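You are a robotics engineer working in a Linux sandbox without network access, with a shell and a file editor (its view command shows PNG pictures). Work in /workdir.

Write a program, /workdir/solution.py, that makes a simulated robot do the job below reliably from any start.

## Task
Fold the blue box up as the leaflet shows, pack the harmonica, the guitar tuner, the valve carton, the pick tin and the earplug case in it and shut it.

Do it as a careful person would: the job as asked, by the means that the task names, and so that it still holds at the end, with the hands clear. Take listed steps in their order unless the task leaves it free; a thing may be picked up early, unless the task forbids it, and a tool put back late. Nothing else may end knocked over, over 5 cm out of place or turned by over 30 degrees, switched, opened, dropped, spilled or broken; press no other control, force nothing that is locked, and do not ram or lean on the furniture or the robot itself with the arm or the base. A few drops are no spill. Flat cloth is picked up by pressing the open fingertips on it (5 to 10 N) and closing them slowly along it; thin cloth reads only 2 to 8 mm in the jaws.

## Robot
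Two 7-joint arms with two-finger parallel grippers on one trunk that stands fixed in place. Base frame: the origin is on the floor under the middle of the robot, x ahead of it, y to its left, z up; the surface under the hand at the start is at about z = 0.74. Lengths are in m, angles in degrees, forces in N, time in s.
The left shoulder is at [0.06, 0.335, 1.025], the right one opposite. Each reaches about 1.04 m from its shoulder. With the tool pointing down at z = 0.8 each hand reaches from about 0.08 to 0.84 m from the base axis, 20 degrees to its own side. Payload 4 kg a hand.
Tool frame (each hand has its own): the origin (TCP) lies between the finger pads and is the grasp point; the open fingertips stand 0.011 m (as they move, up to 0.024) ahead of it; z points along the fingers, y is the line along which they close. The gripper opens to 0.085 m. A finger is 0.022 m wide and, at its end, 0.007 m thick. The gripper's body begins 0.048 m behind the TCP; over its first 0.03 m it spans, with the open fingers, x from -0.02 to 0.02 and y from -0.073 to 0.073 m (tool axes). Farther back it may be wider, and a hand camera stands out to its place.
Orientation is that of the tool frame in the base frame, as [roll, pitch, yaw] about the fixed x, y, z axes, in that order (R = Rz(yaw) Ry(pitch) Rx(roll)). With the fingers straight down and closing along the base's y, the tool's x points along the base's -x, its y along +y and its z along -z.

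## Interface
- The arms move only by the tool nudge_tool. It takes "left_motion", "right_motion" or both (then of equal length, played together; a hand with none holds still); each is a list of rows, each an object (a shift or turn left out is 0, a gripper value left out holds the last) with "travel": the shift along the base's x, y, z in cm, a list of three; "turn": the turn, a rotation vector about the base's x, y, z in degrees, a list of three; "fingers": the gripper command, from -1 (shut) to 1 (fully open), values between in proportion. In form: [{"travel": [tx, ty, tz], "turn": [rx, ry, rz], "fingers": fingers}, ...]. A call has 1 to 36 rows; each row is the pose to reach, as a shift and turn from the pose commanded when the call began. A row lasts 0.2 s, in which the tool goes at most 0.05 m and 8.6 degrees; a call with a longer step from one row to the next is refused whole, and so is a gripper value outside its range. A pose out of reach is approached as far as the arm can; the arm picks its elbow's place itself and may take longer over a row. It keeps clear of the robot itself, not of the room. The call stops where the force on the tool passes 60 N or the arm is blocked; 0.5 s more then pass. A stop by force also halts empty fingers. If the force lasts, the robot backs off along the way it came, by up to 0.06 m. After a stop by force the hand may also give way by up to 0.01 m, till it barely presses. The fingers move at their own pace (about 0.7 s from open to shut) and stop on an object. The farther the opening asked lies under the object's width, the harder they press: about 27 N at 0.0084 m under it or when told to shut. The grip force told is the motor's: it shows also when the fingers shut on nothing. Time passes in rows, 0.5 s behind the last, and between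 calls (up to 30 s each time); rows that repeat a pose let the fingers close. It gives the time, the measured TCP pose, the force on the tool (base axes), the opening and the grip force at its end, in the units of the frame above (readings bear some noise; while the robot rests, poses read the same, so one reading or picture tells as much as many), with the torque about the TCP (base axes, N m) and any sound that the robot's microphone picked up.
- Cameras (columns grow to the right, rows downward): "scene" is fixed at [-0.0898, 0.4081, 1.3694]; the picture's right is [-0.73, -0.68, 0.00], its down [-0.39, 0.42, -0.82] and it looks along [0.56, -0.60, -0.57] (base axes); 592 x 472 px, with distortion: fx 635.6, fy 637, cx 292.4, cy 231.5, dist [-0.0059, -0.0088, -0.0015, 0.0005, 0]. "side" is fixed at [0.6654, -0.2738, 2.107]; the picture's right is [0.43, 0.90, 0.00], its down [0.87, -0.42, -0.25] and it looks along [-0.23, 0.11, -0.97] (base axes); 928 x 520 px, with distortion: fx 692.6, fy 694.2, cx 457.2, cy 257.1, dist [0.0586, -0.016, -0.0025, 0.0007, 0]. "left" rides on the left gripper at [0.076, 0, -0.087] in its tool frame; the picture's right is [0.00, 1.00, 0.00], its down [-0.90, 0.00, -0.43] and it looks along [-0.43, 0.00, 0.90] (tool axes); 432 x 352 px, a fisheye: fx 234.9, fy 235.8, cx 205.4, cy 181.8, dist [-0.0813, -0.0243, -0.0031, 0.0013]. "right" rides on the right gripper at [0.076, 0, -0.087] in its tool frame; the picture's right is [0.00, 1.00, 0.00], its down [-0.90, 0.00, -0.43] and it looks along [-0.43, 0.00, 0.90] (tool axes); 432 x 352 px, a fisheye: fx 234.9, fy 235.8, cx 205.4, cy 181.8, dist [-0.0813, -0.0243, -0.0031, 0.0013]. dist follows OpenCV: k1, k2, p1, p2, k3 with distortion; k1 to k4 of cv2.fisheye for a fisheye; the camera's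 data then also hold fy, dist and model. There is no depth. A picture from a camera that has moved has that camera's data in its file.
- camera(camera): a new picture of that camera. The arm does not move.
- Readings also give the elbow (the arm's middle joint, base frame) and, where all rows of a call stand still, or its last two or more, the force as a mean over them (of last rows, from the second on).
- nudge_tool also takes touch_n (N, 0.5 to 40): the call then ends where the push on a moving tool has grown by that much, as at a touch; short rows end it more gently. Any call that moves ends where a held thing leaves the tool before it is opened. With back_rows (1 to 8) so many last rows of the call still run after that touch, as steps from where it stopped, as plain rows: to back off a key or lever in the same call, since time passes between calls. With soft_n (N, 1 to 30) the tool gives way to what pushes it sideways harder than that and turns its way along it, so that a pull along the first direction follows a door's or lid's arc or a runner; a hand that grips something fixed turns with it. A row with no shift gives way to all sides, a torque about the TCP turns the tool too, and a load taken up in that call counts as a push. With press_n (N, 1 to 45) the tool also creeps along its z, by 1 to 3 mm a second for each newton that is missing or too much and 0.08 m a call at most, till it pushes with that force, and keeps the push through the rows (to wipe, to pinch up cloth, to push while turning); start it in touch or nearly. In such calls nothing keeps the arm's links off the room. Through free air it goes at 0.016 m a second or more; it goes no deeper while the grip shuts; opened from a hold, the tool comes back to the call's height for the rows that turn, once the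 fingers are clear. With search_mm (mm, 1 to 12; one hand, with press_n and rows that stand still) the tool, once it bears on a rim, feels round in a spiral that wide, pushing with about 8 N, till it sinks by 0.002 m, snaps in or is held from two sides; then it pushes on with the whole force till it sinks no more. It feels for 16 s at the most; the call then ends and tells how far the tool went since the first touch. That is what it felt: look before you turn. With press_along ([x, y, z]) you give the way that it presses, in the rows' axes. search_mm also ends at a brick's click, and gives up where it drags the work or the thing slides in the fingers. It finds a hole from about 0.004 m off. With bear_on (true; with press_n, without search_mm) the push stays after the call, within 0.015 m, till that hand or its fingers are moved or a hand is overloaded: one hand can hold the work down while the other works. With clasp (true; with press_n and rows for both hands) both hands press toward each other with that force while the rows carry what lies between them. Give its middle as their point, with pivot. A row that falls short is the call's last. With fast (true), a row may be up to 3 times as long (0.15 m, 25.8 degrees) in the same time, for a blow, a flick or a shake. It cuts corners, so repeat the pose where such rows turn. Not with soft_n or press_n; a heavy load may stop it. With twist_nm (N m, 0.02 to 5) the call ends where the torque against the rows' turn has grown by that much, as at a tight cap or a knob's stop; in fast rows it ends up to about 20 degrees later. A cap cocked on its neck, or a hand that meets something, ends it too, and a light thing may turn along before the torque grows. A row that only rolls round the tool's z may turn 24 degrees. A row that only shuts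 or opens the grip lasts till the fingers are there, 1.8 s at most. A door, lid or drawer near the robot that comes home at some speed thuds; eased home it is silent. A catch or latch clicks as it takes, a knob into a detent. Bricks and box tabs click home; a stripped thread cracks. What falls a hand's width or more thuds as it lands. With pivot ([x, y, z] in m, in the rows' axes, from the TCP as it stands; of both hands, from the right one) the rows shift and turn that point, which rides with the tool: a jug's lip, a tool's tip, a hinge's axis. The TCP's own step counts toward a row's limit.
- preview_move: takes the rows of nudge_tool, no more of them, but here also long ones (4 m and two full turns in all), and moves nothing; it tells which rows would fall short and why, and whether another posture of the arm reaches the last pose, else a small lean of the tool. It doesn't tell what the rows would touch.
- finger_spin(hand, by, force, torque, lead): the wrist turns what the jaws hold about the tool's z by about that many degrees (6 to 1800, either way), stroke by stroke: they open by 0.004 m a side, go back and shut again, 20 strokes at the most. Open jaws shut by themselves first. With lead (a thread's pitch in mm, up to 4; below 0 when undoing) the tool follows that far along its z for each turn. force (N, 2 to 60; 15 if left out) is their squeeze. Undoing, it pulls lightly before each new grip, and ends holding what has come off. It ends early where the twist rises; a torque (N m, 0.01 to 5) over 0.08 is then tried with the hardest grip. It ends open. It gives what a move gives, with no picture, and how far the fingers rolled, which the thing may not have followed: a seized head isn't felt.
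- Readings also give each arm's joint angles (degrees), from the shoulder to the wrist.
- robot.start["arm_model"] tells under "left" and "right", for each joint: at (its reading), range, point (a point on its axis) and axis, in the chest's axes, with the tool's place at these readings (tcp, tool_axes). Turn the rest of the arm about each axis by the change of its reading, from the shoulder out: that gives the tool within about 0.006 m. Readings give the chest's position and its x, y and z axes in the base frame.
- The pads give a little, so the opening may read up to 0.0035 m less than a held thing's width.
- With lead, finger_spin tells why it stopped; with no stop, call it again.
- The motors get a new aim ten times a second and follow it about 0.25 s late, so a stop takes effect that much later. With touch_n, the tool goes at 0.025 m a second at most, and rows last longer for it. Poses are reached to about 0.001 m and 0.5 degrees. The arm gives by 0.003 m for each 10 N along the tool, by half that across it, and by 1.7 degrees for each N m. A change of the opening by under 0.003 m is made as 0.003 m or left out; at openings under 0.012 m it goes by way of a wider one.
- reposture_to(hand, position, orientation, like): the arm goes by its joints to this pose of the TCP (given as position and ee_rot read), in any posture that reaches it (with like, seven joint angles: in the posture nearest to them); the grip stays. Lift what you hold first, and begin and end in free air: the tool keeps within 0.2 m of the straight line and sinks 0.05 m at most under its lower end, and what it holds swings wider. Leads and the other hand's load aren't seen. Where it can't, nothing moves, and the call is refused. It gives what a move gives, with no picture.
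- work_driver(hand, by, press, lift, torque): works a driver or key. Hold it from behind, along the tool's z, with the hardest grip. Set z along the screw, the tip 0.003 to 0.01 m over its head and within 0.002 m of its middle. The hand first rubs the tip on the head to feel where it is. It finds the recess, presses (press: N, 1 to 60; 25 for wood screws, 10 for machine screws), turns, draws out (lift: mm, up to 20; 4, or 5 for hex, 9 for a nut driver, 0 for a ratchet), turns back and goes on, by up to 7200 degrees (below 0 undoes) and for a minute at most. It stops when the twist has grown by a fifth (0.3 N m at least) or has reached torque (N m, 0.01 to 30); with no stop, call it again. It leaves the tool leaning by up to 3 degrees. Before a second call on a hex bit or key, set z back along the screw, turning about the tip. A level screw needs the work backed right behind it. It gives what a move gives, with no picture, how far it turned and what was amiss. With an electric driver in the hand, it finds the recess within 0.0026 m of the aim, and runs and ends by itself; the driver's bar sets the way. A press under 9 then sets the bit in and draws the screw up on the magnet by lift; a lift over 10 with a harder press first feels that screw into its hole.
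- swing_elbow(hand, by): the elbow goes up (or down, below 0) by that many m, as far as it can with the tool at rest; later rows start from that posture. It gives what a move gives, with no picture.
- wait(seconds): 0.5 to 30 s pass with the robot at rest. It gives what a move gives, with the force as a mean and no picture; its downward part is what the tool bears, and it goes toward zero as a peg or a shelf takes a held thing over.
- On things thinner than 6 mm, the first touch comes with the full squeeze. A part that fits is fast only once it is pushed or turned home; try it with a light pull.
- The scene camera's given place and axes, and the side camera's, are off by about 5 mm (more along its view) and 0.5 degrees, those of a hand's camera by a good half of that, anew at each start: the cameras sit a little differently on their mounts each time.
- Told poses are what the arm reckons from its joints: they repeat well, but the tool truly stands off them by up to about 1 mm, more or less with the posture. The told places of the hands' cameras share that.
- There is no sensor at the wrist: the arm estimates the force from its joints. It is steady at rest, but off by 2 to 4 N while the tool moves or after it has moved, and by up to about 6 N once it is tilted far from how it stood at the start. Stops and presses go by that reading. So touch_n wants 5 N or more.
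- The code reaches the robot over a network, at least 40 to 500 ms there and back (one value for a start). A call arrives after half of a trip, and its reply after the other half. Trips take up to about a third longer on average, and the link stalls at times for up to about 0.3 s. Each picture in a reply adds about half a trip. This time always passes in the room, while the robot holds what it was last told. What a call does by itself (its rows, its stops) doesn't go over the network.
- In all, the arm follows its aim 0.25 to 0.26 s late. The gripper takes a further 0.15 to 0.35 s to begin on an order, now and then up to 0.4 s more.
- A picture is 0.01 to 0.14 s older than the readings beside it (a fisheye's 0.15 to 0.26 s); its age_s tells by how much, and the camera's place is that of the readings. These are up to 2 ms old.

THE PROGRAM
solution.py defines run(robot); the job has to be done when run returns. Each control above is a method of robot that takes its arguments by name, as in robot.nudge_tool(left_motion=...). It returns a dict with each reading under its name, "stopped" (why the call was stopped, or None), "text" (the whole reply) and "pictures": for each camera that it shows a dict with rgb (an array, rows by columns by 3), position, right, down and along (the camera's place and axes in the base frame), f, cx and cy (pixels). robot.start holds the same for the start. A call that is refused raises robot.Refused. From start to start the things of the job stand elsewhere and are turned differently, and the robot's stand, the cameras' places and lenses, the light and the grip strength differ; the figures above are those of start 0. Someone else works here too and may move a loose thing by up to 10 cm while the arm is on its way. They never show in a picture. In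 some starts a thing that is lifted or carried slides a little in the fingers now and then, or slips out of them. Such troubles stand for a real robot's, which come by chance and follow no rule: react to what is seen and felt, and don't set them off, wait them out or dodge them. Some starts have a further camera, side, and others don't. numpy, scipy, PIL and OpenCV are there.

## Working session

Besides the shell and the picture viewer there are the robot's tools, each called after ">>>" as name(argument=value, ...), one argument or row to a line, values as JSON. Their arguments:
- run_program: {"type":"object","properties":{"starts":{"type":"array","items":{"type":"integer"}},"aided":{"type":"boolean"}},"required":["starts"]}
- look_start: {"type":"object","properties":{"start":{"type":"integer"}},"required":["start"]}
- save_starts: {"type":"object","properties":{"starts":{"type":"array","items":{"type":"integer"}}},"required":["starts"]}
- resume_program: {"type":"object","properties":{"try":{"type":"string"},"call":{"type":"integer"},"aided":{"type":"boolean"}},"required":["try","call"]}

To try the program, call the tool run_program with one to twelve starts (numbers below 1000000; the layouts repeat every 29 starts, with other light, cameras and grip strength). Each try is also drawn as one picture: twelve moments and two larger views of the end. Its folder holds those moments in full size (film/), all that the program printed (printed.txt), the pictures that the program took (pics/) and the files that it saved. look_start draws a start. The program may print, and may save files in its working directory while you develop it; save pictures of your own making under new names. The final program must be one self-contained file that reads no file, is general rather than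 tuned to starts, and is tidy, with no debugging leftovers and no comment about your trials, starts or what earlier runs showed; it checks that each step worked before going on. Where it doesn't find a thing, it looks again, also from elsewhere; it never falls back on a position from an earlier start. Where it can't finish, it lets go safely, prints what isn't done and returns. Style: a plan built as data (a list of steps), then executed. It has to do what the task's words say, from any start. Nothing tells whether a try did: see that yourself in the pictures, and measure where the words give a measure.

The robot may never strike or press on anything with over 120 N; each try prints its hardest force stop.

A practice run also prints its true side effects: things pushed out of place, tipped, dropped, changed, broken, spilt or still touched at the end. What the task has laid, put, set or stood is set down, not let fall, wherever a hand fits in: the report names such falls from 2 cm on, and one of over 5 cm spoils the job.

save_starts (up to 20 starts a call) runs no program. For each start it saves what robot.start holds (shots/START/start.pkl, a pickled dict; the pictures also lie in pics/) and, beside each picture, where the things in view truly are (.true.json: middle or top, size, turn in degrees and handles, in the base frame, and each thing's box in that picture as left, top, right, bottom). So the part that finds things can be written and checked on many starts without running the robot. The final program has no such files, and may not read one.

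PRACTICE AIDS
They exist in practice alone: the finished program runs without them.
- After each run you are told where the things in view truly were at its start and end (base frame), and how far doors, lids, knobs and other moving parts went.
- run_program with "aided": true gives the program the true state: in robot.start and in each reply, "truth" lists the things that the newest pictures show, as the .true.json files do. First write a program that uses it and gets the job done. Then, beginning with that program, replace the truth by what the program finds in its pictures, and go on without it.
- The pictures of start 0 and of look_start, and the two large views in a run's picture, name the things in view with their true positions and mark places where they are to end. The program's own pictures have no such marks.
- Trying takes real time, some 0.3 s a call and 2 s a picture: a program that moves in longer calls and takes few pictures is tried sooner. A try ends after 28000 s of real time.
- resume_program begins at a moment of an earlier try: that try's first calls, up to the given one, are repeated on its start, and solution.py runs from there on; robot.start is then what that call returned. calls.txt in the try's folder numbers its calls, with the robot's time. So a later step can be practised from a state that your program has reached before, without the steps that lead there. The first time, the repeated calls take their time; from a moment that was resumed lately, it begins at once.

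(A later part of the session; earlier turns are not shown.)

```bash
cd /workdir/w; cat m3_things.py m4_job.py
```

```text
# ---------------------------------------------------------------------------- the things to pack

def grey(view):
    return view.near_hue(-0.12, 0.23, 0.15)


def red(view):
    return ramp(view.hue[0], 0.05, 0.3) * ramp(view.hue[1], -0.15, 0.0)


def green(view):
    return ramp(view.hue[0], -0.2, -0.35) * ramp(view.hue[1], 0.25, 0.12)


def yellow(view):
    return ramp(view.hue[1], -0.1, -0.35) * ramp(abs(view.hue[0] - 0.05), 0.25, 0.15)


class Thing:
    """The size is given along the tool's x, between the jaws and upward. From close by it scores `sure` at least."""

    def __init__(self, size, colour, sure):
        self.size, self.colour, self.sure = vec(*size), colour, sure


THINGS = {"guitar tuner": Thing((70, 36, 17), grey, 0.55),
          "valve carton": Thing((70, 25, 25), yellow, 0.35),
          "pick tin": Thing((41, 59, 18), red, 0.4),
          "earplug case": Thing((34, 48, 19), green, 0.4),
          "harmonica": Thing((97, 27, 19), grey, 0.35)}


def match_block(view, colour, size, around, reach, turns, cell):
    """The best place, near a frame and level with it, for the top of a block of that colour. Returns (score, frame).

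    A place scores by the colour of the top, by all four edges being sharp and by bare table or card around it.
    """
    half = int((reach + max(size) / 2 + 12) / cell)
    steps = np.arange(-half, half + 1) * cell
    plane = np.dstack(np.meshgrid(steps, steps, [0.0]))
    top, seen = view.sample(np.dstack([view.logs, colour(view)]), around.world(plane))
    foot = view.sample(view.logs, around.world(plane - Z * size[2]))[0]
    ground = view.sample(np.maximum(view.bare, view.blue), around.world(plane))[0]
    layers = top * np.float32((1, 1, 1, 0.6)), foot, top[..., 3].copy(), ground, cv2.erode(np.float32(seen), np.ones((3, 3)))
    within = np.hypot(plane[..., 0], plane[..., 1]) <= reach
    best = (0.0, around)

    def total(image, window, shift):
        summed = cv2.boxFilter(image, -1, tuple(int(side / cell) | 1 for side in window), normalize=False)
        return cv2.warpAffine(summed, np.column_stack([np.eye(2), -shift[:2] / cell]), seen.shape)

    def mean(image, sight, window, shift):
        count = total(sight, window, shift)
        unseen = np.maximum(0.6 * np.prod(np.maximum(window, cell) / cell) - count, 1e-3)
        return np.maximum(total(image * sight, window, shift) + 0.3 * unseen, 0) / (count + unseen)

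    def edges(image):
        slopes = [np.linalg.norm(cv2.Sobel(image, -1, *order, scale=1 / (8 * cell)), axis=2) for order in ((1, 0), (0, 1))]
        return [ramp(across - along, 0.02, 0.25 / cell) for across, along in (slopes, slopes[::-1])]

    for angle in turns:
        frame, spin = around.moved((0, 0), angle), cv2.getRotationMatrix2D((half, half), float(angle), 1.0)
        top, foot, tint, ground, sight = (cv2.warpAffine(layer, spin, seen.shape) for layer in layers)
        eye = frame.local(view.place()[0])
        score, margin = np.sqrt(mean(tint, sight, size[:2], np.zeros(2))), 0.0
        for axis, upper, lower in zip((X, Y), edges(top), edges(foot)):
            span = (size * (1 - axis))[:2]
            for out in (axis, -axis):
                edge = np.maximum(upper, lower * ((eye - plane) @ out > 0))
                score *= mean(edge, sight, 0.8 * span, out * size / 2) ** 0.5
                margin += mean(ground, sight, span + 8 * axis[:2], out * (size / 2 + 8)) / 4
        score *= np.sqrt(margin) * within
        cell_index = np.unravel_index(np.argmax(score), score.shape)
        if score[cell_index] > best[0]:
            best = float(score[cell_index]), frame.moved(plane[cell_index])
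    return best


def find_thing(view, thing, around, reach):
    """Where the thing's top is, within reach of a point at that height. Returns (score, frame)."""
    score, rough = match_block(view, thing.colour, thing.size, Frame(around, 0), reach, range(0, 180, 6), 2.0)
    return score, match_block(view, thing.colour, thing.size, rough, 5, np.arange(-6, 6.1, 1.0), 0.7)[1]


# ---------------------------------------------------------------------------- points on the folding box

LID = 153.2


def toward(angle):
    """The direction in which the back wall or the lid points when it has risen by that angle."""
    return Y * cos(angle) + Z * sin(angle)


def forward(angle):
    """The same for the front wall."""
    return Z * sin(angle) - Y * cos(angle)


def on_lid(back, lid, radius, off=0.0):
    """A point off the lid's middle plane, for given angles of the back wall and the lid."""
    return vec(0, 81.6, BOARD / 2) + 53.2 * toward(back) + radius * toward(back + lid) + off * toward(back + lid - 90)


def on_flap(back, lid, flap, radius):
    """A point on the tuck flap's outer face."""
    total = back + lid + flap
    return on_lid(back, lid, LID) + radius * toward(total) + BOARD / 2 * toward(total - 90)


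def on_inner_wall(roll, radius):
    """A point on the inner wall's outer face, with the front wall upright and the roll turned in by that angle."""
    return (vec(0, -81.6, 53 + BOARD / 2) + 6.8 * forward(90 + roll / 2) + radius * forward(90 + roll)
            + BOARD / 2 * forward(roll))


def tip_drop(axes):
    """How far the closed fingers' lowest corner lies under the middle of their tip."""
    return FINGER_HALF_WIDTH * abs(axes[2, 0]) + 4.0 * abs(axes[2, 1])


def corner_offset(axes, out):
    """From the closed fingers' lower edge that faces against `out` to the middle of their tip."""
    return out * FINGER_HALF_WIDTH * abs(axes[:, 0] @ out) + Z * tip_drop(axes)


def corner_pose(point, axes, out):
    """The pose that has that edge of the fingers at the point."""
    return point + corner_offset(axes, out), axes


def jaws(outer, inner):
    """The waypoint that has the two fingertips at these points of the box's middle plane."""
    across = inner - outer
    return (outer + inner) / 2, upright(-X, (0, -np.degrees(np.arctan2(across[2], across[1])))), np.linalg.norm(across)


# ---------------------------------------------------------------------------- moving about the box

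SAFE_HEIGHT = 110.0
OVER_LID = 265.0
HOME = {LEFT: (vec(480, 200, 990), upright(-Y), (-15, 28, -45, 82, 20, 76, 60)),
        RIGHT: (vec(480, -230, 990), upright(Y), (-20, 28, -50, 85, 22, 76, 60))}
LOOKOUT = {LEFT: (vec(10, -210, 200), upright(-X, (0, -25))), RIGHT: (vec(10, 70, 220), upright(-X))}
RIGHT_ASIDE = vec(10, 270, 250), upright(-X)
HELD_BY_ROLL = dict.fromkeys(("front wall", "wall top", "inner wall", "near side", "far side", "near front ear",
                              "far front ear"), 89.5)


class Bench:
    """The two hands, working in the box frame, and what is known of the box."""

    def __init__(self, robot):
        self.rig = Rig(robot)
        self.arms = self.rig.arms
        self.box = Frame((0, 0, TABLE), 0)
        self.angles = {}
        self.views = []

    def tip(self, hand):
        return self.box.local(self.arms[hand].tip)

    def aim(self, hand):
        return self.box.local(self.arms[hand].aim_tip)

    def axes(self, hand):
        return self.box.axes.T @ self.arms[hand].aim_axes

    def force(self, hand):
        return self.arms[hand].force @ self.box.axes

    def give(self, hand, force):
        return self.arms[hand].give(self.box.axes @ force) @ self.box.axes

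    def angle(self, crease):
        return self.angles.get(crease, 0.0)

    def reachable(self, hand, tips, axes, about=None):
        about = None if about is None else self.box.axes @ about
        return self.box.axes.T @ self.arms[hand].within_reach(self.box.world(tips), self.box.axes @ axes, about)

    def attempt(self, paths, step=45.0, **options):
        """Plays paths given in the box frame. Returns why the motion stopped early, or None."""
        def placed(tip, axes=None, opening=None):
            return (None if tip is None else self.box.world(tip),
                    None if axes is None else self.box.axes @ axes, opening)
        return self.rig.move({hand: [placed(*w) for w in path] for hand, path in paths.items()}, step, **options)

    def go(self, hand, path, step=45.0):
        stopped = self.attempt({hand: path}, step)
        if stopped:
            raise Failed(f"the {hand} hand was stopped: {stopped}")

    def over(self, hand, tip, axes, opening=0.0, height=SAFE_HEIGHT):
        """A path that rises, crosses above the box and comes down to the given pose."""
        poses = []
        for spot, tool in ((self.tip(hand), self.axes(hand)), (tip, axes)):
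            spot = vec(spot[0], spot[1], max(spot[2], height))
            poses.append((spot, self.reachable(hand, spot, tool)))
        middle, tool = self.arms[hand].halfway(*((self.box.world(s), self.box.axes @ t) for s, t in poses))
        ease_off = [(self.tip(hand),)] * 2 if np.linalg.norm(self.tip(hand) - self.aim(hand)) > 4 else []
        return ease_off + [poses[0], (self.box.local(middle), self.box.axes.T @ tool, opening), poses[1], (tip, axes)]

    def hover(self, hand, tip, axes, opening=0.0, height=SAFE_HEIGHT):
        self.go(hand, self.over(hand, tip, self.reachable(hand, tip, axes), opening, height))

    # -- looking

    def view_of(self, hand, target, x_axis, height, opening=0.0):
        tip, axes = self.arms[hand].viewpoint(self.box.world(target), self.box.axes @ x_axis, height)
        self.hover(hand, self.box.local(tip), self.box.axes.T @ axes, opening)
        return self.rig.view(hand)

    def stand_back(self):
        """Takes both hands off the box, to where their cameras see all of it."""
        for hand in HANDS:
            tip, axes = LOOKOUT[hand]
            height = 160 if self.angle("back wall") > 10 else SAFE_HEIGHT
            if hand == RIGHT and self.angle("back wall") > 10:
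                tip, height = vec(*tip[:2], OVER_LID), OVER_LID
            if self.arms[hand].opening > self.arms[hand].aim_opening + 1.5:
                self.attempt({hand: [(self.tip(hand), None, 70.0)] * 4})
            for _ in range(3):
                if not self.attempt({hand: self.over(hand, tip, self.reachable(hand, tip, axes), 0.0, height)}):
                    break

    def inspect(self, watched, implied):
        """Measures the box's place and all its folds anew.

        The watched creases may stand at any angle. The implied ones have their given angles if the step has worked.
        """
        hoped = {**self.angles, **implied, **{name: np.mean(bounds) for name, bounds in watched.items()}}
        guesses = [hoped, self.angles] if implied or len(watched) > 1 else [hoped]
        held = HELD_BY_ROLL if self.angle("front wall") > 80 and self.angle("wall top") > 70 else {}
        for _ in range(3):
            self.stand_back()
            self.views = [self.rig.view(hand) for hand in HANDS]
            box, fits = self.box, []
            for blurs in (FINE, COARSE, COARSE):
                if len(fits) == 2:
                    box = search_box(self.views, fits[0][2], self.box.yaw + np.arange(-40, 41, 4))
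                angles = {**scan_creases(self.views, box, guesses, list(watched)), **held}
                box, angles = fit_box(self.views, box, angles, [name for name in angles if name not in held], blurs=blurs)
                fits.append((max(view.outline_error(box, angles) for view in self.views), box, angles))
                if fits[-1][0] < 0.16:
                    break
            error, box, angles = min(fits, key=lambda fit: fit[0])
            if error < 0.22:
                self.box, self.angles = box, angles
                return
        raise Failed("the pictures do not show the box as expected")

    # -- pressing

    def above_floor(self, hand, spot, lean):
        axes = self.reachable(hand, vec(*spot, BOARD), upright(-X, lean))
        self.go(hand, self.over(hand, vec(*spot, BOARD + 8 + tip_drop(axes)), axes))

    def bear(self, hand, force):
        """Presses the fingertips down on the card under them."""
        idle, tip = self.force(hand)[2], self.aim(hand)
        tip[2] = BOARD + tip_drop(self.axes(hand))
        give = self.give(hand, Z)
        force = min(force, 29.0 / np.linalg.norm(give))
        self.go(hand, [(tip,), (tip - give * force,)], step=6)
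        if self.force(hand)[2] - idle < 0.6 * force:
            raise Failed("nothing bears the hand")

    def take_places(self, worker, pose, spot, lean, force=40.0):
        """Brings the worker to its pose and has the other hand hold the card down at the spot."""
        for hand in (RIGHT, LEFT):
            if hand == worker:
                self.go(hand, self.over(hand, *pose))
            else:
                self.above_floor(hand, spot, lean)
        self.bear(OTHER[worker], force)

    def push_through(self, hand, points, axes, out, step):
        self.go(hand, [corner_pose(point, axes, out) for point in points], step)

    def press_edge(self, hand, edge, out, force):
        """Sets the fingertip on the table right by a panel's cut edge and pushes against that edge hard enough.

        Returns how far the aim then lies from the edge, and the force that the idle arm reads.
        """
        spot = edge + corner_offset(self.axes(hand), out)
        self.go(hand, [(spot + out * 7 + Z * 3,)], step=15)
        idle = self.force(hand)
        down, inward = -self.give(hand, Z * 7), -self.give(hand, out)
        approach = [spot + out * 2.5 + Z * 1.5] * 2 + [spot + out * 1.5 + down] * 2
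        self.go(hand, [(point,) for point in approach + [spot + down + inward * force - out * 2]], step=4)
        for _ in range(4):
            missing = force - (self.force(hand) - idle) @ out
            if missing < 2.0:
                break
            self.go(hand, [(self.aim(hand) + (inward - out * 0.2) * missing,)], step=5)
        return self.aim(hand) - down - spot, idle
```

```bash
cd /workdir/w; cat m5_fold.py
```

```text
# ---------------------------------------------------------------------------- folding

# crease: the middle of the crease on the table, the way its panel lies, the panel's length, the pushing tool's heading
FLAPS = {"near side": (vec(96.6, 0, 0), X, 53.0, X), "far side": (vec(-96.6, 0, 0), -X, 53.0, X),
         "near wing": (vec(92, 226, 0), X, 44.5, -X), "far wing": (vec(-92, 226, 0), -X, 44.5, -X),
         "flap": (vec(0, 288, 0), Y, 44.5, Y)}
EASY_PLACE = vec(470, -150)
FRONT_TOOL = upright(Y, (0, -2))
FRONT_HOLD = (0, 30), (0, 25)


class Folder(Bench):
    def survey(self):
        """Finds the blank, calibrates both hand cameras on it and maps the table around it."""
        for hand, pose in HOME.items():
            self.rig.reposture(hand, *pose)
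        glances = []
        for spot in ((500, -250), (420, -120), (600, -300), (400, -330)):
            glances.append(self.view_of(RIGHT, vec(*spot, 0), Y, 400))
            box = fit_box(glances, search_box(glances, {}, range(0, 360, 6)), {})[0]
            if glances[-1].outline_error(box, {}) < 0.25:
                break
        else:
            raise Failed("the blank is not in sight")
        self.box = box
        views = [self.view_of(RIGHT, vec(0, y, 0), heading, height)
                 for y, heading, height in ((0, Y, 260), (70, X, 330), (200, -Y, 330), (70, -X, 330))]
        self.hover(RIGHT, *RIGHT_ASIDE)
        views += [self.view_of(LEFT, vec(0, y, 0), heading, height)
                  for y, heading, height in ((-60, X, 330), (-80, Y, 240), (-120, -Y, 300), (-60, -X, 330))]
        self.box = fit_box(views, self.box, {}, mounts=list(self.rig.mounts.values()), blurs=(4, 2, 1, 1, 0.5, 0.5))[0]
        self.obstacles = map_table(glances + views, self.box)
        self.rig.wall = table_end(self.obstacles, self.box)

    def roomy_place(self, zones, reaches):
        """Where the zones lie on bare table and the hands reach their poses (hand, tip, lean) with ease."""
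        poses = [(self.arms[hand], vec(*tip), upright(X, lean)) for hand, tip, lean in reaches]

        def strain(frame):
            short = [arm.overreach(frame.world(tip), frame.axes @ axes) for arm, tip, axes in poses]
            return np.sum(np.square(vec(*(frame.origin[:2] - EASY_PLACE) / 70, (frame.yaw - 182) / 6, *vec(*short) / 9)))
        return best_place(self.obstacles, zones, strain, self.box)

    def slide(self, zones, reaches):
        """Takes the box by its near side and slides it to where the hands have room."""
        goal = self.roomy_place(zones, reaches)
        shift, yaw = self.box.local(goal.origin), wrap(goal.yaw - self.box.yaw)
        if np.linalg.norm(shift) < 5 and abs(yaw) < 1.5:
            return
        grip = vec(96.6, 0, 24)
        parts = np.linspace(0, 1, 3 + int(abs(yaw) / 3))
        tips = [turn(Z, yaw * part) @ grip + shift * part for part in parts]
        axes = self.reachable(RIGHT, tips, upright(-Y), about=X)
        self.go(RIGHT, self.over(RIGHT, grip, axes, opening=44.0))
        self.go(RIGHT, [(None, None, 0.0)] * 4)
        self.go(RIGHT, [(tip, turn(Z, yaw * part) @ axes) for tip, part in zip(tips, parts)], step=10)
        self.box = goal
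        self.go(RIGHT, [(None, None, 24.0)] * 3)

    def set_crease(self, hand, crease, axes):
        """Lifts a flat panel a little by friction on its cut edge, so that the finger can then get under that edge."""
        hinge, out, length, _ = FLAPS[crease]
        for _ in range(4):
            strain, idle = self.press_edge(hand, hinge + out * length, out, 15.0)
            self.push_through(hand, [hinge + length * (out * cos(a) + Z * sin(a)) + strain for a in (8, 16, 24, 32)], axes, out, 9)
            lifted = (self.force(hand) - idle) @ out > 4.0
            self.go(hand, [(self.tip(hand) + out * 18,)])
            if lifted:
                break
        return self.press_edge(hand, hinge + out * length, out, 8.0)[0]

    def fold_panel(self, crease, hand, hold, angle, seconds):
        """Folds a panel up from the table to the angle and keeps it there, for the crease to take it."""
        hinge, out, length, heading = FLAPS[crease]
        stroke = [hinge + out * (length + 22), hinge + Z * length, hinge - out * 30]
        axes, start = self.reachable(hand, stroke, upright(heading, out[:2] * 2), about=out), self.angle(crease)
        self.take_places(hand, corner_pose(hinge + out * (length + 7) + Z * 8, axes, out), *hold)
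        strain = self.set_crease(hand, crease, axes) if start < 18 else -3 * out
        lift = [hinge + length * (out * cos(a) + Z * (sin(a) - sin(10))) + strain * np.interp(a, (25, 60), (1, 0.4))
                for a in (15, 22, 30, 40, 50, 60) if a > min(start - 12, 55)]
        over = [hinge + Z * BOARD / 2 + (length - 12) * (out * cos(a) + Z * sin(a))
                + (BOARD / 2 - 3.5) * (out * sin(a) - Z * cos(a)) for a in np.linspace(90, angle, 6)]
        self.push_through(hand, lift, axes, out, 7)
        self.push_through(hand, over, axes, out, 10)
        self.rig.wait(seconds)
        self.push_through(hand, over[-2::-2] + [hinge + out * 20 + Z * (length + 10)], axes, out, 20)

    def fold_ear(self, sx, sy, hand, hold):
        """Swings an ear of a standing side wall inward.

        At first only the fingertip may touch it, low down: else the wall leans in and the ear digs into the floor.
        """
        hinge, angle = vec(96.6 * sx, 78.2 * sy, 0), 152

        def pose(a, clear=0.0):
            along, normal = vec(-sx * sin(a), sy * cos(a), 0), vec(sx * cos(a), sy * sin(a), 0)
            facing = turn(Z, sx * sy * np.interp(a, (0, 50, 110), (0, 50, 0))) @ X * sx
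            point = hinge + along * np.interp(a, (50, 100), (47, 38)) + Z * np.interp(a, (50, 90), (9, 22))
            axes = upright(-facing, facing[:2] * np.interp(a, (50, 90), (7, 0)))
            axes = self.reachable(hand, point + normal * (12 + clear), axes)
            half = FINGER_HALF_WIDTH * abs(axes[:, 0] @ normal) + FINGER_THICKNESS * abs(axes[:, 1] @ normal)
            return point + normal * (BOARD / 2 + half + clear), axes
        self.take_places(hand, pose(0, 22), *hold)
        self.go(hand, [pose(a) for a in np.linspace(0, angle, 16)], step=14)
        self.rig.wait(8)
        self.go(hand, [pose(a) for a in (130, 110, 90)] + [pose(90, 18), (pose(90, 18)[0] + Z * 55,)], step=25)

    def right_side(self, sx, hand, hold):
        """Pushes a side wall upright again, which folding its ears has bent outward."""
        points = [vec(x * sx, 0, 32) for x in (122, 104, 94, 108)]
        axes = self.reachable(hand, [points[0] + X * sx * 11, points[2]], upright(X), about=X)
        clear, near, pressed, eased = (corner_pose(point, axes, X * sx) for point in points)
        self.take_places(hand, clear, *hold)
        self.go(hand, [near])
        self.go(hand, [pressed] * 6 + [eased], step=6)

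    def push_front(self, points, step):
        self.push_through(LEFT, [vec(0, y, z) for y, z in points], FRONT_TOOL, -Y, step)

    def crease_roll(self):
        """Folds the inner wall back over the flat front wall, so that it stays standing."""
        hinge, length = vec(0, -138.5, 0), 54.0
        self.take_places(LEFT, corner_pose(hinge - Y * (length + 7) + Z * 8, FRONT_TOOL, -Y), *FRONT_HOLD)
        if self.angle("inner wall") + self.angle("wall top") < 18:
            strain, _ = self.press_edge(LEFT, hinge - Y * length, -Y, 14.0)
            self.push_through(LEFT, [hinge + length * forward(a) + strain for a in range(4, 53, 4)], FRONT_TOOL, -Y, 4.5)
            self.go(LEFT, [(self.tip(LEFT) - Y * 32,)], step=25)
        self.push_front([(-197.5, 2)], 25)
        self.push_front([(-185, 3), (-177, 15), (-169, 22), (-162, 25)], 8)
        self.push_front([(-153, 20), (-146, 12)], 6)
        for point in ((-137, 12), (-131, 22), (-126, 25), (-122, 19), (-120, 6)):
            self.push_front([point], 5)
        self.rig.wait(8)
        self.push_front([(-128, 18), (-138, 22), (-152, 20)], 12)

    def raise_front(self):
        """Folds the front wall up by its rolled edge."""
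        hinge, length = vec(0, -81.6, 0), 58.5
        self.take_places(LEFT, corner_pose(hinge - Y * (length + 14) + Z * 8, FRONT_TOOL, -Y), *FRONT_HOLD)
        strain, _ = self.press_edge(LEFT, hinge - Y * length, -Y, 11.0)
        for part in ((5, 12, 20), (30, 45), (60, 78)):
            arc = [hinge + np.interp(a, (0, 50), (length, 53)) * forward(a) - Z * np.interp(a, (55, 80), (0, 10))
                   + strain * np.interp(a, (20, 60, 80), (1, 0.3, 0)) for a in part]
            self.push_through(LEFT, arc, FRONT_TOOL, -Y, 6)
        self.rig.wait(6)
        self.push_front([(-140, 30)], 15)

    def roll_front(self):
        """Pinches the inner wall down over the ears, then presses the roll until its tabs click into the floor."""
        hinge, wide = vec(0, -81.6, BOARD / 2), FULL_OPENING * toward(45)
        start = hinge + 50 * forward(np.clip(self.angle("front wall") - 18, 8, 35))
        back = start + 35 * forward(45)
        self.take_places(LEFT, jaws(back, back + wide), *FRONT_HOLD)
        self.go(LEFT, [jaws(start, start + wide)], step=15)
        self.go(LEFT, [jaws(outer, outer + wide) for outer in (hinge + 38 * forward(a) for a in (45, 60, 75, 88))], step=10)
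        for height, roll in ((40, 85), (40, 100), (38, 120), (32, 145), (26, 165)):
            self.go(LEFT, [jaws(vec(0, -82.5, height), on_inner_wall(roll, 32))], step=8)
        self.go(LEFT, [(vec(0, -78, 24), upright(-X), 0.0)] * 4, step=8)
        self.rig.wait(6)
        self.go(RIGHT, [(self.tip(RIGHT) + Z * 90,), (vec(68, 0, 95), upright(Y, (0, 32))), (vec(68, -75, 80),)])
        ridge = self.tip(LEFT)[:2] + (70, -2.5)
        self.go(RIGHT, [(vec(*ridge, 72),), (vec(*ridge, 62),)], step=4)
        self.press_roll()
        self.go(RIGHT, [(self.tip(RIGHT) + Z * 20,), (vec(40, 40, 120),)])
        self.go(LEFT, [(self.tip(LEFT), None, FULL_OPENING)] * 4)

    def press_roll(self):
        """Keeps both hands pressing the roll down until its tabs have clicked, and a while longer to flatten its top."""
        pushes, patience = ((RIGHT, vec(0, 1, 5.5), 46), (LEFT, vec(0, 0, 3), 22)), 10
        self.rig.sounds.clear()
        for _ in range(36):
            lower = {hand: [(self.aim(hand) - self.give(hand, push),)] for hand, push, limit in pushes
                     if self.force(hand)[2] < limit}
            if "click" in " ".join(self.rig.sounds):
                patience = min(patience, 4)
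            if not lower:
                self.rig.wait(2)
                patience -= 1
            if not patience or lower and self.attempt(lower, step=3):
                break

    def raise_back(self):
        """Takes the lid by its flap and swings it up, so that the back wall's crease is set."""
        def pose(back, flap, radius=20):
            return on_lid(back, 0, LID) + radius * toward(back + flap), upright(-X, (0, 90 - back - flap))
        start = self.angle("back wall")
        crease = on_lid(start, self.angle("lid"), LID) + Z * 18.4
        self.hover(RIGHT, crease + vec(0, 18, 80), upright(-X), opening=62.0)
        self.above_floor(LEFT, (-20, 35), (0, -42))
        self.bear(LEFT, 20)
        self.go(RIGHT, [(crease + Y * 18,)])
        self.go(RIGHT, [(crease + Y * (w / 2 - w / 7), None, w) for w in (50, 40, 30, 20, 10, 0, 0, 0)])
        for part in ((10, 20, 30, 45), (55, 65, 75), (82, 88)):
            self.go(RIGHT, [pose(a, np.interp(a, (0, 45, 90), (90, 58, 42))) for a in part if a > min(start, 44)], step=15)
        self.rig.wait(15)
        self.go(RIGHT, [pose(a, 46) for a in (75, 60, 45)], step=20)
        self.go(RIGHT, [(None, None, 30.0)])
        self.go(RIGHT, [pose(45, 46, 70)])

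    def tip_lid(self):
        """With the left hand against the front wall, the right one pushes the lid over until it is two thirds shut."""
        def behind_lid(back, lid, clear=0.0):
            lean = np.interp(back + lid, (40, 75), (20, 0))
            if back + lid < 90:
                spot = on_lid(back, lid, LID) + Y * BOARD / 2 - toward(90 - lean) * 22
            else:
                spot = on_lid(back, lid, LID - 22, BOARD / 2)
            return spot + toward(-lean) * (FINGER_HALF_WIDTH + clear), upright(Y, (0, lean))
        back, lid = self.angle("back wall"), self.angle("lid")
        self.go(LEFT, self.over(LEFT, vec(0, -108, 42), upright(-X, (0, -52))) + [(vec(0, -87.5, 42),)])
        self.go(RIGHT, self.over(RIGHT, *behind_lid(back, lid, 32), height=OVER_LID))
        rising = [behind_lid(angle, max(lid, 12)) for angle in (50, 60, 77, 90) if angle > back]
        self.go(RIGHT, rising + [behind_lid(90, angle) for angle in (20, 30, 45, 58) if angle > min(lid, 50)], step=12)

    def tuck_flap(self, lid):
        """With the right hand behind the back wall, the left bends the flap in and leads it behind the front wall."""
        def before_flap(lid, flap, clear=0.0):
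            return on_flap(89, lid, flap, 26) + toward(lid + flap - 1) * clear + vec(0, -4, 3), upright(-X, (0, -35))
        if lid < 62:
            self.tip_lid()
            self.go(LEFT, [(vec(0, -140, 55),), (vec(0, -140, 150),), before_flap(58, 46, 20)])
            self.go(LEFT, [before_flap(58, 46), before_flap(60, 62)], step=6)
        else:
            self.hover(LEFT, vec(0, -125, 90), upright(-X, (0, -35)))
        self.go(RIGHT, [(self.aim(RIGHT) + vec(0, 8, 14),)] + self.over(RIGHT, vec(0, 115, 42), upright(Y), height=130))
        self.go(RIGHT, [(vec(0, 91.5, 42),)], step=6)
        tuck = ((61, 75), (62, 90), (65, 104), (72, 106), (79, 103))
        self.go(LEFT, [before_flap(max(angle, lid), flap) for angle, flap in tuck], step=5)
        self.go(RIGHT, [(vec(0, 99, 42),), (vec(0, 99, 75),)], step=20)

    def shut(self):
        """Tucks the flap in and presses the lid home. The lid would spring open, so one hand always holds it."""
        lid = self.angle("back wall") + self.angle("lid") - 90
        if lid < 80:
            self.tuck_flap(lid)
        self.go(RIGHT, self.over(RIGHT, vec(0, 10, 82), upright(Y), height=95))
        self.attempt({RIGHT: [(vec(0, 10, z),) for z in (78, 75, 72, 69)],
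                      LEFT: [(self.aim(LEFT) - Y * back,) for back in (0, 0, 2, 4)]})
        self.go(LEFT, [(self.aim(LEFT) + vec(0, -30, 4),)], step=8)
        if self.attempt({RIGHT: [(vec(0, 8, 59),)]}, step=3, touch_n=18):
            raise Failed("the lid does not go down")
        self.go(RIGHT, [(vec(0, 7, 54.5),)], step=3)
        self.rig.wait(25)
        self.go(RIGHT, [(vec(0, 7, 62),), (vec(0, 7, 80),)], step=6)
```

```bash
cd /workdir/w; cat m6_pack.py m7_plan.py; echo ------; cat full.py stub.py dev.py sub.py sm.sh pl.sh t5.py t15.py t16.py; cat ../solution.py; ls ../runs | tail -20
```

```text
# ---------------------------------------------------------------------------- packing

# thing: its place on the box's floor and the tool's heading there
PLACES = {"guitar tuner": ((-24, -18), Y), "valve carton": ((23, -18), Y), "pick tin": ((62, -3), -X),
          "earplug case": ((-65, -3), -X), "harmonica": ((0, 49), -X)}
# Where on the table to look, and the tool's heading in the base frame for it.
SEARCH = (((480, 90), -Y), ((480, 250), Y), ((640, 150), X), ((340, 170), -Y), ((500, -60), Y), ((480, 300), -Y),
          ((620, 0), X), ((340, 0), -Y))
GRIP_HEIGHT = 4.0
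CARRY_HEIGHT = 74.0


class Job(Folder):
    def __init__(self, robot):
        super().__init__(robot)
        self.obstacles = None
        self.packed = {}

    def easier(self, spot, heading):
        """The heading or its opposite, whichever suits the left wrist better at the spot, in the box frame."""
        return min((heading, -heading), key=lambda way: abs(self.arms[LEFT].roll(spot, upright(way)))) @ self.box.axes

    def sight(self, view, thing, around, reach):
        """The score and place of the best match for the thing, leaving aside what is packed already."""
        view.ignore(self.packed.values())
        return find_thing(view, thing, around, reach)

    def look_closely(self, thing, top):
        """The thing's top as seen from right above, or None. A second heading moves the lamps' glare."""
        for axis in (0, 1, 0):
            aimed, heading = top, self.easier(top.origin, top.axes[:, axis])
            view = self.view_of(LEFT, self.box.local(top.origin), heading, 230, FULL_OPENING)
            score, top = self.sight(view, thing, top.origin, 120)
            if score < 0.15:
                break
            if score > thing.sure and np.linalg.norm(top.origin - aimed.origin) < 40:
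                return top
        return None

    def search(self, thing, first=()):
        """Looks over the table, at the given spots first, until the thing is seen."""
        for spot, heading in (*first, *SEARCH):
            target = vec(*spot, TABLE + thing.size[2])
            view = self.view_of(LEFT, self.box.local(target), heading @ self.box.axes, 380)
            for _ in range(2):
                score, candidate = self.sight(view, thing, target, 300)
                if score < 0.2:
                    break
                top = self.look_closely(thing, candidate)
                if top:
                    return top
                view.ignore([vec(*candidate.origin, 35)])
        raise Failed("it is not in sight")

    def take(self, thing):
        """Finds the thing and grips it. Returns the pose of the grip."""
        width, height = thing.size[1:]
        top = self.search(thing)
        for _ in range(4):
            heading, middle = self.easier(top.origin, top.axes[:, 0]), self.box.local(top.origin)
            axes = self.reachable(LEFT, middle, upright(heading))
            self.go(LEFT, self.over(LEFT, middle + Z * 45, axes, FULL_OPENING))
            score, seen = self.sight(self.rig.view(LEFT), thing, top.origin, 120)
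            if score > 0.2 and np.linalg.norm(seen.origin - top.origin) < 6:
                break
            top = self.look_closely(thing, seen if score > 0.3 else top) or self.search(thing)
        else:
            raise Failed("it does not stay in one place")
        grip = middle - Z * (height - GRIP_HEIGHT)
        self.go(LEFT, [(middle + Z * 25, None, width + 14)] * 2 + [(middle + Z * 12,)], step=20)
        if self.attempt({LEFT: [(grip,)]}, step=5, touch_n=8):
            raise Failed("the fingers met something on the way down")
        self.go(LEFT, [(None, None, width - 9)] * 4)
        if not self.holds(thing):
            raise Failed("it is not in the fingers")
        return grip, axes

    def holds(self, thing):
        return -5 < self.arms[LEFT].opening - thing.size[1] < 4

    def carry(self, grip, axes):
        self.go(LEFT, [(self.aim(LEFT) + Z * 8,)], step=4)
        self.go(LEFT, self.over(LEFT, vec(*grip[:2], CARRY_HEIGHT), axes, None, CARRY_HEIGHT), step=20)

    def set_down(self, thing, grip):
        self.go(LEFT, [(grip + Z * 14,)], step=12)
        self.attempt({LEFT: [(grip - Z * 2,)]}, step=4, touch_n=6)
        self.go(LEFT, [(None, None, thing.size[1] + 7)] * 3)
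        self.go(LEFT, [(vec(*grip[:2], CARRY_HEIGHT),)], step=15)

    def pack(self, name):
        thing, (spot, heading) = THINGS[name], PLACES[name]
        self.hover(RIGHT, *RIGHT_ASIDE, height=160)
        source, goal = self.take(thing), vec(*spot, BOARD + GRIP_HEIGHT)
        try:
            self.carry(goal, upright(heading))
            self.rig.view(LEFT)
            if not self.holds(thing):
                raise Failed("it has slipped out of the fingers")
        except Failed:
            if self.holds(thing):
                self.carry(*source)
                self.set_down(thing, source[0])
            raise
        self.set_down(thing, goal)

    def lies_in_place(self, name):
        """Whether the last pictures show the thing at its place in the box. If so, it counts as packed."""
        thing, (spot, _) = THINGS[name], PLACES[name]
        place = self.box.world(vec(*spot, BOARD + thing.size[2]))
        score, top = max((find_thing(view, thing, place, 12) for view in self.views), key=lambda match: match[0])
        if score > 0.3:
            self.packed[name] = vec(*top.origin, min(thing.size[:2]) / 2 + 4)
        return name in self.packed


# ---------------------------------------------------------------------------- the plan

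class Step:
    """An action of the job, the angles at which it must leave its creases, and the thing that it must leave packed."""

    def __init__(self, what, action, *arguments, creases=None, implied=None, packs=None):
        self.what, self.action, self.arguments = what, action, arguments
        self.creases, self.implied, self.packs = creases or {}, implied or {}, packs

    def faults(self, job):
        faults = [f"the {name} stands at {job.angle(name):.0f} degrees" for name, (least, most) in self.creases.items()
                  if not least <= job.angle(name) <= most]
        if self.packs and not job.lies_in_place(self.packs):
            faults.append("it is not seen in its place")
        return faults


# What a stage needs: zones of the box frame on bare table (x from, x to, y from, y to, weight), and poses in reach.
FLAT_ENDS = [(-145, 75, 150, 340, 1), (-100, 85, -200, -150, 1)]
ROOM_FOR_FAR_SIDE = ([(-195, 105, -145, 145, 1), (-216, -198, -145, 145, 0.1), *FLAT_ENDS],
                     [(LEFT, (25, -35, 0), (8, -25)), (RIGHT, (-170, 0, 0), (0, 0)), (RIGHT, (97, 0, 24), (0, 0))])
ROOM_FOR_WALLS = ([(-160, 105, -145, 145, 1), (108, 144, -140, -110, 0.2), (-36, 36, -236, -206, 1), *FLAT_ENDS],
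                  [(LEFT, (0, -100, 50), (0, -2)), (LEFT, (-131, -125, 9), (0, -3)), (RIGHT, (105, 125, 9), (7, 0)),
                   (RIGHT, (-131, 125, 9), (-7, 0))])
ROOM_FOR_ROLL = ([(-115, 105, -150, 145, 1), (-145, 75, 150, 340, 1)],
                 [(LEFT, (0, -72, 24), (0, 2)), (RIGHT, (68, -85, 50), (0, 32)), (RIGHT, (0, 30, 0), (0, 25))])
BEHIND_LID = [(-60, 60, 305, 420, 0.5), (-30, 30, 425, 470, 0.3)]
ROOM_FOR_FAR_WING = ([(-115, 108, -100, 145, 1), (-212, 90, 150, 300, 1), (-80, 60, 305, 345, 1)],
                     [(LEFT, (25, 195, 0), (0, -32)), (RIGHT, (-155, 226, 0), (0, 0))])
ROOM_FOR_LID = ([(-140, 112, -90, 300, 1), (-130, 90, -146, -96, 0.5), *BEHIND_LID],
                [(LEFT, (0, 205, 0), (0, -32)), (LEFT, (-20, 49, 8), (0, -4)), (RIGHT, (155, 226, 0), (2, 8))])
# Where the idle hand holds the card down, and how it leans.
NEAR_HOLD, FAR_HOLD = ((-25, 35), (-8, 25)), ((25, -35), (8, -25))
BETWEEN_EARS = (0, -35), (0, -27)
LID_LEAN = (0, -28)
UPRIGHT = (72, 105)

PLAN = [
    Step("find the blank", Job.survey),
    Step("fold up the near side", Job.fold_panel, "near side", LEFT, NEAR_HOLD, 153, 25, creases={"near side": UPRIGHT}),
    Step("make room for the far side", Job.slide, *ROOM_FOR_FAR_SIDE),
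    Step("fold up the far side", Job.fold_panel, "far side", RIGHT, FAR_HOLD, 153, 25, creases={"far side": UPRIGHT}),
    Step("make room for the ears", Job.slide, *ROOM_FOR_WALLS),
    Step("turn in the far back ear", Job.fold_ear, -1, 1, RIGHT, FAR_HOLD, creases={"far back ear": UPRIGHT}),
    Step("turn in the near back ear", Job.fold_ear, 1, 1, RIGHT, FAR_HOLD, creases={"near back ear": UPRIGHT}),
    Step("turn in the far front ear", Job.fold_ear, -1, -1, LEFT, FRONT_HOLD, creases={"far front ear": UPRIGHT}),
    Step("turn in the near front ear", Job.fold_ear, 1, -1, LEFT, FRONT_HOLD, creases={"near front ear": UPRIGHT}),
    Step("make room for the front wall", Job.slide, *ROOM_FOR_WALLS),
    Step("stand the near side upright", Job.right_side, 1, LEFT, FRONT_HOLD, creases={"near side": (80, 98)}),
    Step("stand the far side upright", Job.right_side, -1, RIGHT, BETWEEN_EARS, creases={"far side": (80, 98)}),
    Step("crease the inner wall", Job.crease_roll, creases={"inner wall": (60, 120)}),
    Step("fold up the front wall", Job.raise_front, creases={"front wall": (24, 60)}),
    Step("make room for the roll", Job.slide, *ROOM_FOR_ROLL),
    Step("roll the inner wall in and lock it", Job.roll_front,
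         creases={"front wall": (82, 98)}, implied={"wall top": 90.0, "inner wall": 90.0}),
    Step("make room for the far wing", Job.slide, *ROOM_FOR_FAR_WING),
    Step("fold up the far wing", Job.fold_panel, "far wing", RIGHT, ((25, 195), LID_LEAN), 164, 25,
         creases={"far wing": (84, 110)}),
    Step("make room for the lid", Job.slide, *ROOM_FOR_LID),
    Step("fold up the near wing", Job.fold_panel, "near wing", RIGHT, ((-25, 195), LID_LEAN), 164, 25,
         creases={"near wing": (84, 110)}),
    Step("fold up the flap", Job.fold_panel, "flap", RIGHT, ((0, 205), LID_LEAN), 98, 0.5, creases={"flap": (32, 72)}),
    Step("fold up the back wall", Job.raise_back, creases={"back wall": (22, 56), "lid": (-15, 20)}),
    *[Step(f"pack the {name}", Job.pack, name, packs=name) for name in PLACES],
    Step("shut the lid", Job.shut, creases={"back wall": (80, 98), "lid": (82, 100)},
         implied={"flap": 88.0}),
]
TRIES = 3


def carry_out(job, step):
    """Does a step and looks whether it worked, a few times if need be. Returns what is still wrong."""
    for _ in range(TRIES):
        try:
            step.action(job, *step.arguments)
            faults = []
        except Failed as failure:
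            faults = [str(failure)]
        job.inspect(step.creases, step.implied)
        faults = step.faults(job) if step.creases or step.packs else faults
        if not faults:
            break
        print(f"{step.what}: {'; '.join(faults)}")
    return faults


def run(robot):
    job = Job(robot)
    for number, step in enumerate(PLAN):
        if carry_out(job, step):
            print("Not done:", ", ".join(step.what for step in PLAN[number:]))
            return
    print("The box is folded, packed and shut.")
------
"""runs the plan with logging against the truth; resumable after any step"""
import sys,os,builtins,traceback; sys.path.insert(0,'/workdir/w')
from dev import *
import dev
SHORT={'near side':'ns','far side':'fs','near back ear':'nbe','far back ear':'fbe','near front ear':'nfe','far front ear':'ffe','front wall':'fw','wall top':'wt','inner wall':'iw','near wing':'nw','far wing':'fwg','flap':'flap','back wall':'bw','lid':'lid'}
def tname(n):
    n=n.replace('near','right').replace('far','left').replace('wing','lid wing')
    return 'blue box '+{'flap':'tuck flap'}.get(n,n)
def run(robot,stop=None,hook=None):
    out=open('log.txt','w'); real=builtins.print
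    def log(*a,**k): k.pop('flush',0); real(*a,file=out,flush=True,**k)
    dev.print=log; M.print=log
    s,j,label=begin(robot); s.verbose=True; s.skip=()
    first=0 if label is None else label+1
    inspect=M.Job.inspect
    def logged(self,*a):
        try: inspect(self,*a)
        finally:
            txt=''
            if 'blue box' in s.T:
                t=s.true_frame(); e=t.local(self.box.origin); txt=f"err({e[0]:.1f},{e[1]:.1f},{M.wrap(self.box.yaw-t.yaw):.1f})"
            def tr(n):
                c=[v for k,v in s.T.items() if k==tname(n) or n=='flap' and 'flap' in k]
                return f"/{c[0]['now']:.0f}" if c else ''
            log(f"## box({self.box.origin[0]:.0f},{self.box.origin[1]:.0f},{self.box.yaw%360:.0f}) {txt} out",*[f"{v.outline_error(self.box,self.angles):.2f}" for v in self.views],*[f"{SHORT[n]}{a:.0f}{tr(n)}" for n,a in self.angles.items()])
    M.Job.inspect=logged
    view=M.Rig.view
    def seen(self,hand):
        v=view(self,hand); a=self.arms[hand]
        if hand=='left' and 15<a.opening<70:
            for n in M.THINGS:
                t=s.T.get(n)
                if t and n in s.fresh:
                    d=(np.array(t['centre'])*1000-a.tip)@a.axes
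                    if np.linalg.norm(d)<60: log('## held',n,d,'tilt',t['tilt'],'w%.1f'%a.opening)
        return v
    M.Rig.view=seen
    sight=M.Job.sight
    def sighted(self,view,thing,around,reach):
        sc,f=sight(self,view,thing,around,reach); n=[k for k in M.THINGS if M.THINGS[k].colour is thing.colour and sorted(M.THINGS[k].size)==sorted(thing.size)]
        t=s.T.get(n[0]) if n else None
        log(f'## see{reach} {sc:.2f}',f.local(np.array(t['centre'])*1000)[:2].round().astype(int) if t else f.origin)
        return sc,f
    M.Job.sight=sighted
    if not isinstance(j.packed,dict): j.packed={n:M.vec(*j.box.world(M.vec(*M.PLACES[n][0],20)),25) for n in list(M.PLACES)[:first-22]}
    if not hasattr(j.rig,'wall'):
        j.rig.wall=M.table_end(j.obstacles,j.box)
        for a in j.arms.values(): a.chest=M.vec(0,0,1.0247)
    if hook: hook(s,j,log)
    try:
        for k,step in list(enumerate(M.PLAN))[first:]:
            log(f"-- {k} {step.what}")
            act=step.action
            def action(job,*a,act=act):
                try: act(job,*a)
                except M.Failed as e: log('!! Failed:',e); raise
            step.action=action
            f=M.carry_out(j,step)
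            v,j.views=j.views,[]; s.mark(k); j.views=v
            if f: real('NOT DONE',k,step.what,f); return
            if stop is not None and k>=stop: break
        real('done t=%.0f wall=%.0f'%(s.last['t'],time.time()-s.t0))
    except Exception as e:
        log(traceback.format_exc()); real('EXC',k,step.what,repr(e)[:200])
import sys; sys.path.insert(0,'/workdir/w')
import full
def run(robot): full.run(robot)
"""development harness: builds the program from its parts, logs, saves and restores state"""
import pickle, os, sys, time, types, glob, numpy as np
np.set_printoptions(precision=1,suppress=True,linewidth=200)
def build():
    src=''.join(open(f).read() for f in sorted(glob.glob('/workdir/w/m[0-9]_*.py')))
    m=types.ModuleType('M'); sys.modules['M']=m; exec(compile(src,'/workdir/w/built.py','exec'),m.__dict__)
    open('/workdir/w/built.py','w').write(src); return m
M=build()
def key(o): return '/workdir/w/states/%.1f_%s.pkl'%(o['t'],'_'.join('%.1f'%x for x in o['left_joint angles'][:3]+o['right_joint angles'][:3]))
def nearest(o):
    v=lambda f:np.array([float(x) for x in os.path.basename(f)[:-4].split('_')])
    want=v(key(o)); fs=glob.glob('/workdir/w/states/*.pkl'); d=[np.abs((v(f)-want)*[.1,1,1,1,1,1,1]).sum() for f in fs]
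    if min(d)>1.0: print('STATE MISMATCH',min(d))
    return fs[int(np.argmin(d))]
class Spy:
    def __init__(s,robot):
        s.r=robot; s.start=robot.start; s.Refused=robot.Refused; s.n=0; s.T={}; s.fresh=set(); s.job=None; s.last=robot.start; s.log=[]; s.verbose=True; s.skip=(); s.note(robot.start); s.t0=time.time()
    def note(s,o):
        t=o.get('truth')
        if t is None: return
        s.fresh=set()
        for x in t: s.T[x['name']]=x; s.fresh.add(x['name'])
    def ang(s,skip=()):
        return ' '.join(f"{''.join(w[0] for w in n[9:].split()) if len(n[9:].split())>1 else n[9:]}={t['now']:.0f}" for n,t in sorted(s.T.items()) if n.startswith('blue box') and 'now' in t and n in s.fresh and abs(t['now'])>0.6 and not any(k in n for k in s.skip))
    def __getattr__(s,name):
        def f(**kw):
            o=getattr(s.r,name)(**kw); s.n+=1; s.note(o); j=s.job
            if 'left_position' in o: s.last=o
            if name!='camera' and 'left_position' in o and j is not None and j.box is not None:
                hs=[h for h in M.HANDS if h+'_motion' in kw]
                txt=''
                for h in hs:
                    a=j.arms[h]; a.read(o)
                    txt+=f" {h[0].upper()}{j.tip(h)} F{np.round(j.force(h)).astype(int)}"+(f" w{a.opening:.1f}" if a.opening>0.5 else '')
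                b=s.T.get('blue box')
                if b and 'blue box' in s.fresh: txt+=f" box{j.box.local(np.array(b['centre'])*1000)[:2]}{M.wrap(b['yaw']-j.box.yaw):.0f}"+(f"/tilt{b['tilt']}" if b['tilt'] else '')
                if name=='swing_elbow': txt+=' SWING'
                if (name=='swing_elbow' or 'right' in hs) and o['right_elbow'][1]*1000<j.rig.wall+110: txt+=f" ROOM{o['right_elbow'][1]*1000-j.rig.wall:.0f}"
                extra=[l[:110] for l in o['text'].split('\n') if l and not l.startswith(('stops so far','hardest press','t:','left_','right_','chest','left joints','right joints'))]
                if s.verbose or extra: print(f"{s.n}",txt,s.ang(),*extra,flush=True)
                s.log.append((name,kw,{k:v for k,v in o.items() if k not in('pictures','text')},{h:(j.arms[h].aim_tcp,j.arms[h].aim_axes) for h in M.HANDS}))
            return o
        return f
    def true_frame(s):
        b=s.T['blue box']; c=np.array(b['centre'])*1000; yaw=b['yaw']
        A=[];B=[]
        for n,p in (('back wall',(0,81.6)),('front wall',(0,-81.6)),('left side',(-96.6,0)),('right side',(96.6,0))):
            if 'blue box '+n in s.fresh: A.append(p); B.append(np.array(s.T['blue box '+n]['pivot'][:2])*1000)
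        if len(A)>=3:
            A=np.array(A+[(0,0)]);B=np.array(B+[c[:2]]);a=A-A.mean(0);b=B-B.mean(0)
            y=np.degrees(np.arctan2((a[:,0]*b[:,1]-a[:,1]*b[:,0]).sum(),(a*b).sum())); yaw=np.clip(M.wrap(y-yaw),-.5,.5)+yaw
            c[:2]=B.mean(0)-M.turn(M.Z,yaw)[:2,:2]@A.mean(0)
        return M.Frame([c[0],c[1],740.],yaw)
    def mark(s,label):
        j=s.job; j.rig.robot=None
        pickle.dump((j,s.n,label),open(key(s.last),'wb')); j.rig.robot=s
        print(f"== {label}: call {s.n} t={s.last['t']:.0f} wall={time.time()-s.t0:.0f}",s.ang(),flush=True)
        pickle.dump(s.log,open('log.pkl','wb'))
def begin(robot):
    s=Spy(robot)
    if robot.start['t']>0:
        j,s.n,label=pickle.load(open(nearest(robot.start),'rb')); j.rig.robot=s; print('resumed after',label)
        st=pickle.load(open('/workdir/shots/1/start.pkl','rb'))
        for h,a in j.arms.items():
            if not hasattr(a,'model'): a.model=st['arm_model'][h]
    else:
        j=M.Job(s); label=None
    s.job=j
    return s,j,label
def sub(f,a,b):
    s=open('/workdir/w/'+f).read(); assert s.count(a)==1,(f,a,s.count(a)); open('/workdir/w/'+f,'w').write(s.replace(a,b))
def between(f,a,b,new):
    s=open('/workdir/w/'+f).read(); i=s.index(a); j=s.index(b,i) if b else len(s); open('/workdir/w/'+f,'w').write(s[:i]+new+s[j:])
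#!/bin/bash
# summary of a run: sm.sh NNN [from-step]
for d in /workdir/runs/$1_start*; do echo "=== $d"; sed -n "/^-- ${2:-0} /,\$p" $d/log.txt | grep -E '^(##|--|!!|Trace|[A-Za-z]*Error)' | awk '/^--/{printf "%s%s:", (n++?"\n":""), $2; next}{printf " %s", $0} END{print ""}' | sed 's/## //g' | sed -E 's, (ns|fs|fbe|nbe|ffe|nfe|fw|wt|iw)(8[3-9]|9[0-5])/(8[4-9]|9[0-3]),,g; s, out,,g' | cut -c1-${3:-260}; done
#!/bin/bash
# plain log: pl.sh RUN [from-step] [lines]
sed -n "/^-- ${2:-0} /,\$p" /workdir/runs/$1/log.txt | sed -E 's/ ELB[-0-9.]*//; s/ ([lr][bf]e|[lr]s|fw|wt|iw)=(8[4-9]|9[0-3])//g; s, (ns|fs|fbe|nbe|ffe|nfe|fw|wt|iw)(8[3-9]|9[0-5])/(8[4-9]|9[0-3]),,g; s/ [lr]lw=9[3-7]//g; s/ +/ /g; s/\[ /[/g' | cut -c1-200 | head -${3:-60}
from rec import *
from PIL import Image
def job_at(run,label):
    L=pickle.load(open(f'/workdir/runs/{run}/log.pkl','rb'))
    line=[l for l in open(f'/workdir/runs/{run}/log.txt') if l.startswith(f'== {label}:')][0]; t=float(line.split('t=')[1].split()[0]); n=int(line.split()[3])
    for f in sorted(glob.glob('/workdir/w/states/*.pkl'),key=os.path.getmtime)[::-1]:
        if abs(float(os.path.basename(f).split('_')[0])-t)<1:
            j,nn,lab=pickle.load(open(f,'rb'))
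            if lab==label and nn==n: return j
def pic(run,name,j,hand):
    c=json.load(open(f'/workdir/runs/{run}/pics/{name}.json')); c['rgb']=np.array(Image.open(f'/workdir/runs/{run}/pics/{name}.png').convert('RGB'))
    return View(c,j.rig.mounts[hand],j.arms[hand].finger_balls()+j.arms[OTHER[hand]].balls())
def last(run,j): return [pic(run,os.path.basename(sorted(glob.glob(f'/workdir/runs/{run}/pics/*_{h}.png'),key=lambda f:int(os.path.basename(f).split('_')[0]))[-1])[:-4],j,h) for h in HANDS]
def diff(v,box,ang):
    d=v.drawn(box,ang); im=np.dstack([v.blue,np.minimum(d,v.blue),d])*255*(0.4+0.6*v.clear[...,None]); return im.astype('u1')
if __name__=='__main__':
    j=job_at('050_start45',15); V=last('050_start45',j); ims=[]
    good={**j.angles,'front wall':90,'wall top':90,'inner wall':90,'near front ear':90}
    for v in V:
        print(v.misfit(j.box,j.angles),v.misfit(j.box,good))
        ims+=[v.rgb[...,::-1].astype('u1'),diff(v,j.box,j.angles),diff(v,j.box,good)]
    mont(ims,'/workdir/w/a.png',3,1.2)
    j=job_at('050_start53',13); im=cv2.cvtColor((255-j.obstacles*200).astype('u1'),cv2.COLOR_GRAY2BGR); cv2.imwrite('/workdir/w/b.png',cv2.resize(up(im),None,fx=2,fy=2))
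from t5 import *
runs=sorted(glob.glob('/workdir/runs/058_*')+glob.glob('/workdir/runs/056_*'))
ims=[]; maps={}
for r in runs:
    r=os.path.basename(r); j=job_at(r,0); k=int(r.split('start')[1]); maps[k]=(j.obstacles,j.box)
    im=cv2.cvtColor((255-j.obstacles*200).astype('u1'),cv2.COLOR_GRAY2BGR)
    im=np.ascontiguousarray(im[::-1,::-1]); cv2.putText(im,f'{k}/{k%29}',(5,230),0,.6,(0,0,255),2); ims.append(im)
pickle.dump(maps,open('maps.pkl','wb'))
mont(ims,'/workdir/w/a.png',5,0.8)
import pickle,numpy as np,glob,sys,re
np.set_printoptions(precision=0,suppress=True,linewidth=200)
def steps(r):
    L=pickle.load(open(f'/workdir/runs/{r}/log.pkl','rb')); st=[]; k=0
    for l in open(f'/workdir/runs/{r}/log.txt'):
        if l.startswith('-- '): k=int(l.split()[1])
        elif re.match(r'\d+ ',l): st.append(k)
    return list(zip(st,L))
if __name__=='__main__':
  for r in sys.argv[2:]:
    h=sys.argv[1]; S=steps(r); out=[]
    for k in range(28):
        J=np.array([e[2][h+'_joint angles'] for s,e in S if s==k])
        if len(J) and (J[:,5].min()<8 or abs(J[:,4]).max()>70 or abs(J[:,2]).max()>70): j=J[np.argmin(J[:,5])]; out.append(f"{k}: j6 {j[5]:.0f} j3 {J[np.argmax(abs(J[:,2])),2]:.0f} j5 {J[np.argmax(abs(J[:,4])),4]:.0f} end {J[-1][[2,4,5]]}")
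    print(r,' | '.join(out))
import sys; sys.path.insert(0,'/workdir/w')
import full
def run(robot): full.run(robot)
056_start14
056_start20
056_start23
056_start24
056_start26
056_start27
056_start6
057_start6
058_start101
058_start113
058_start87
058_start89
058_start90
058_start91
058_start92
058_start94
058_start95
058_start96
058_start98
058_start99
```

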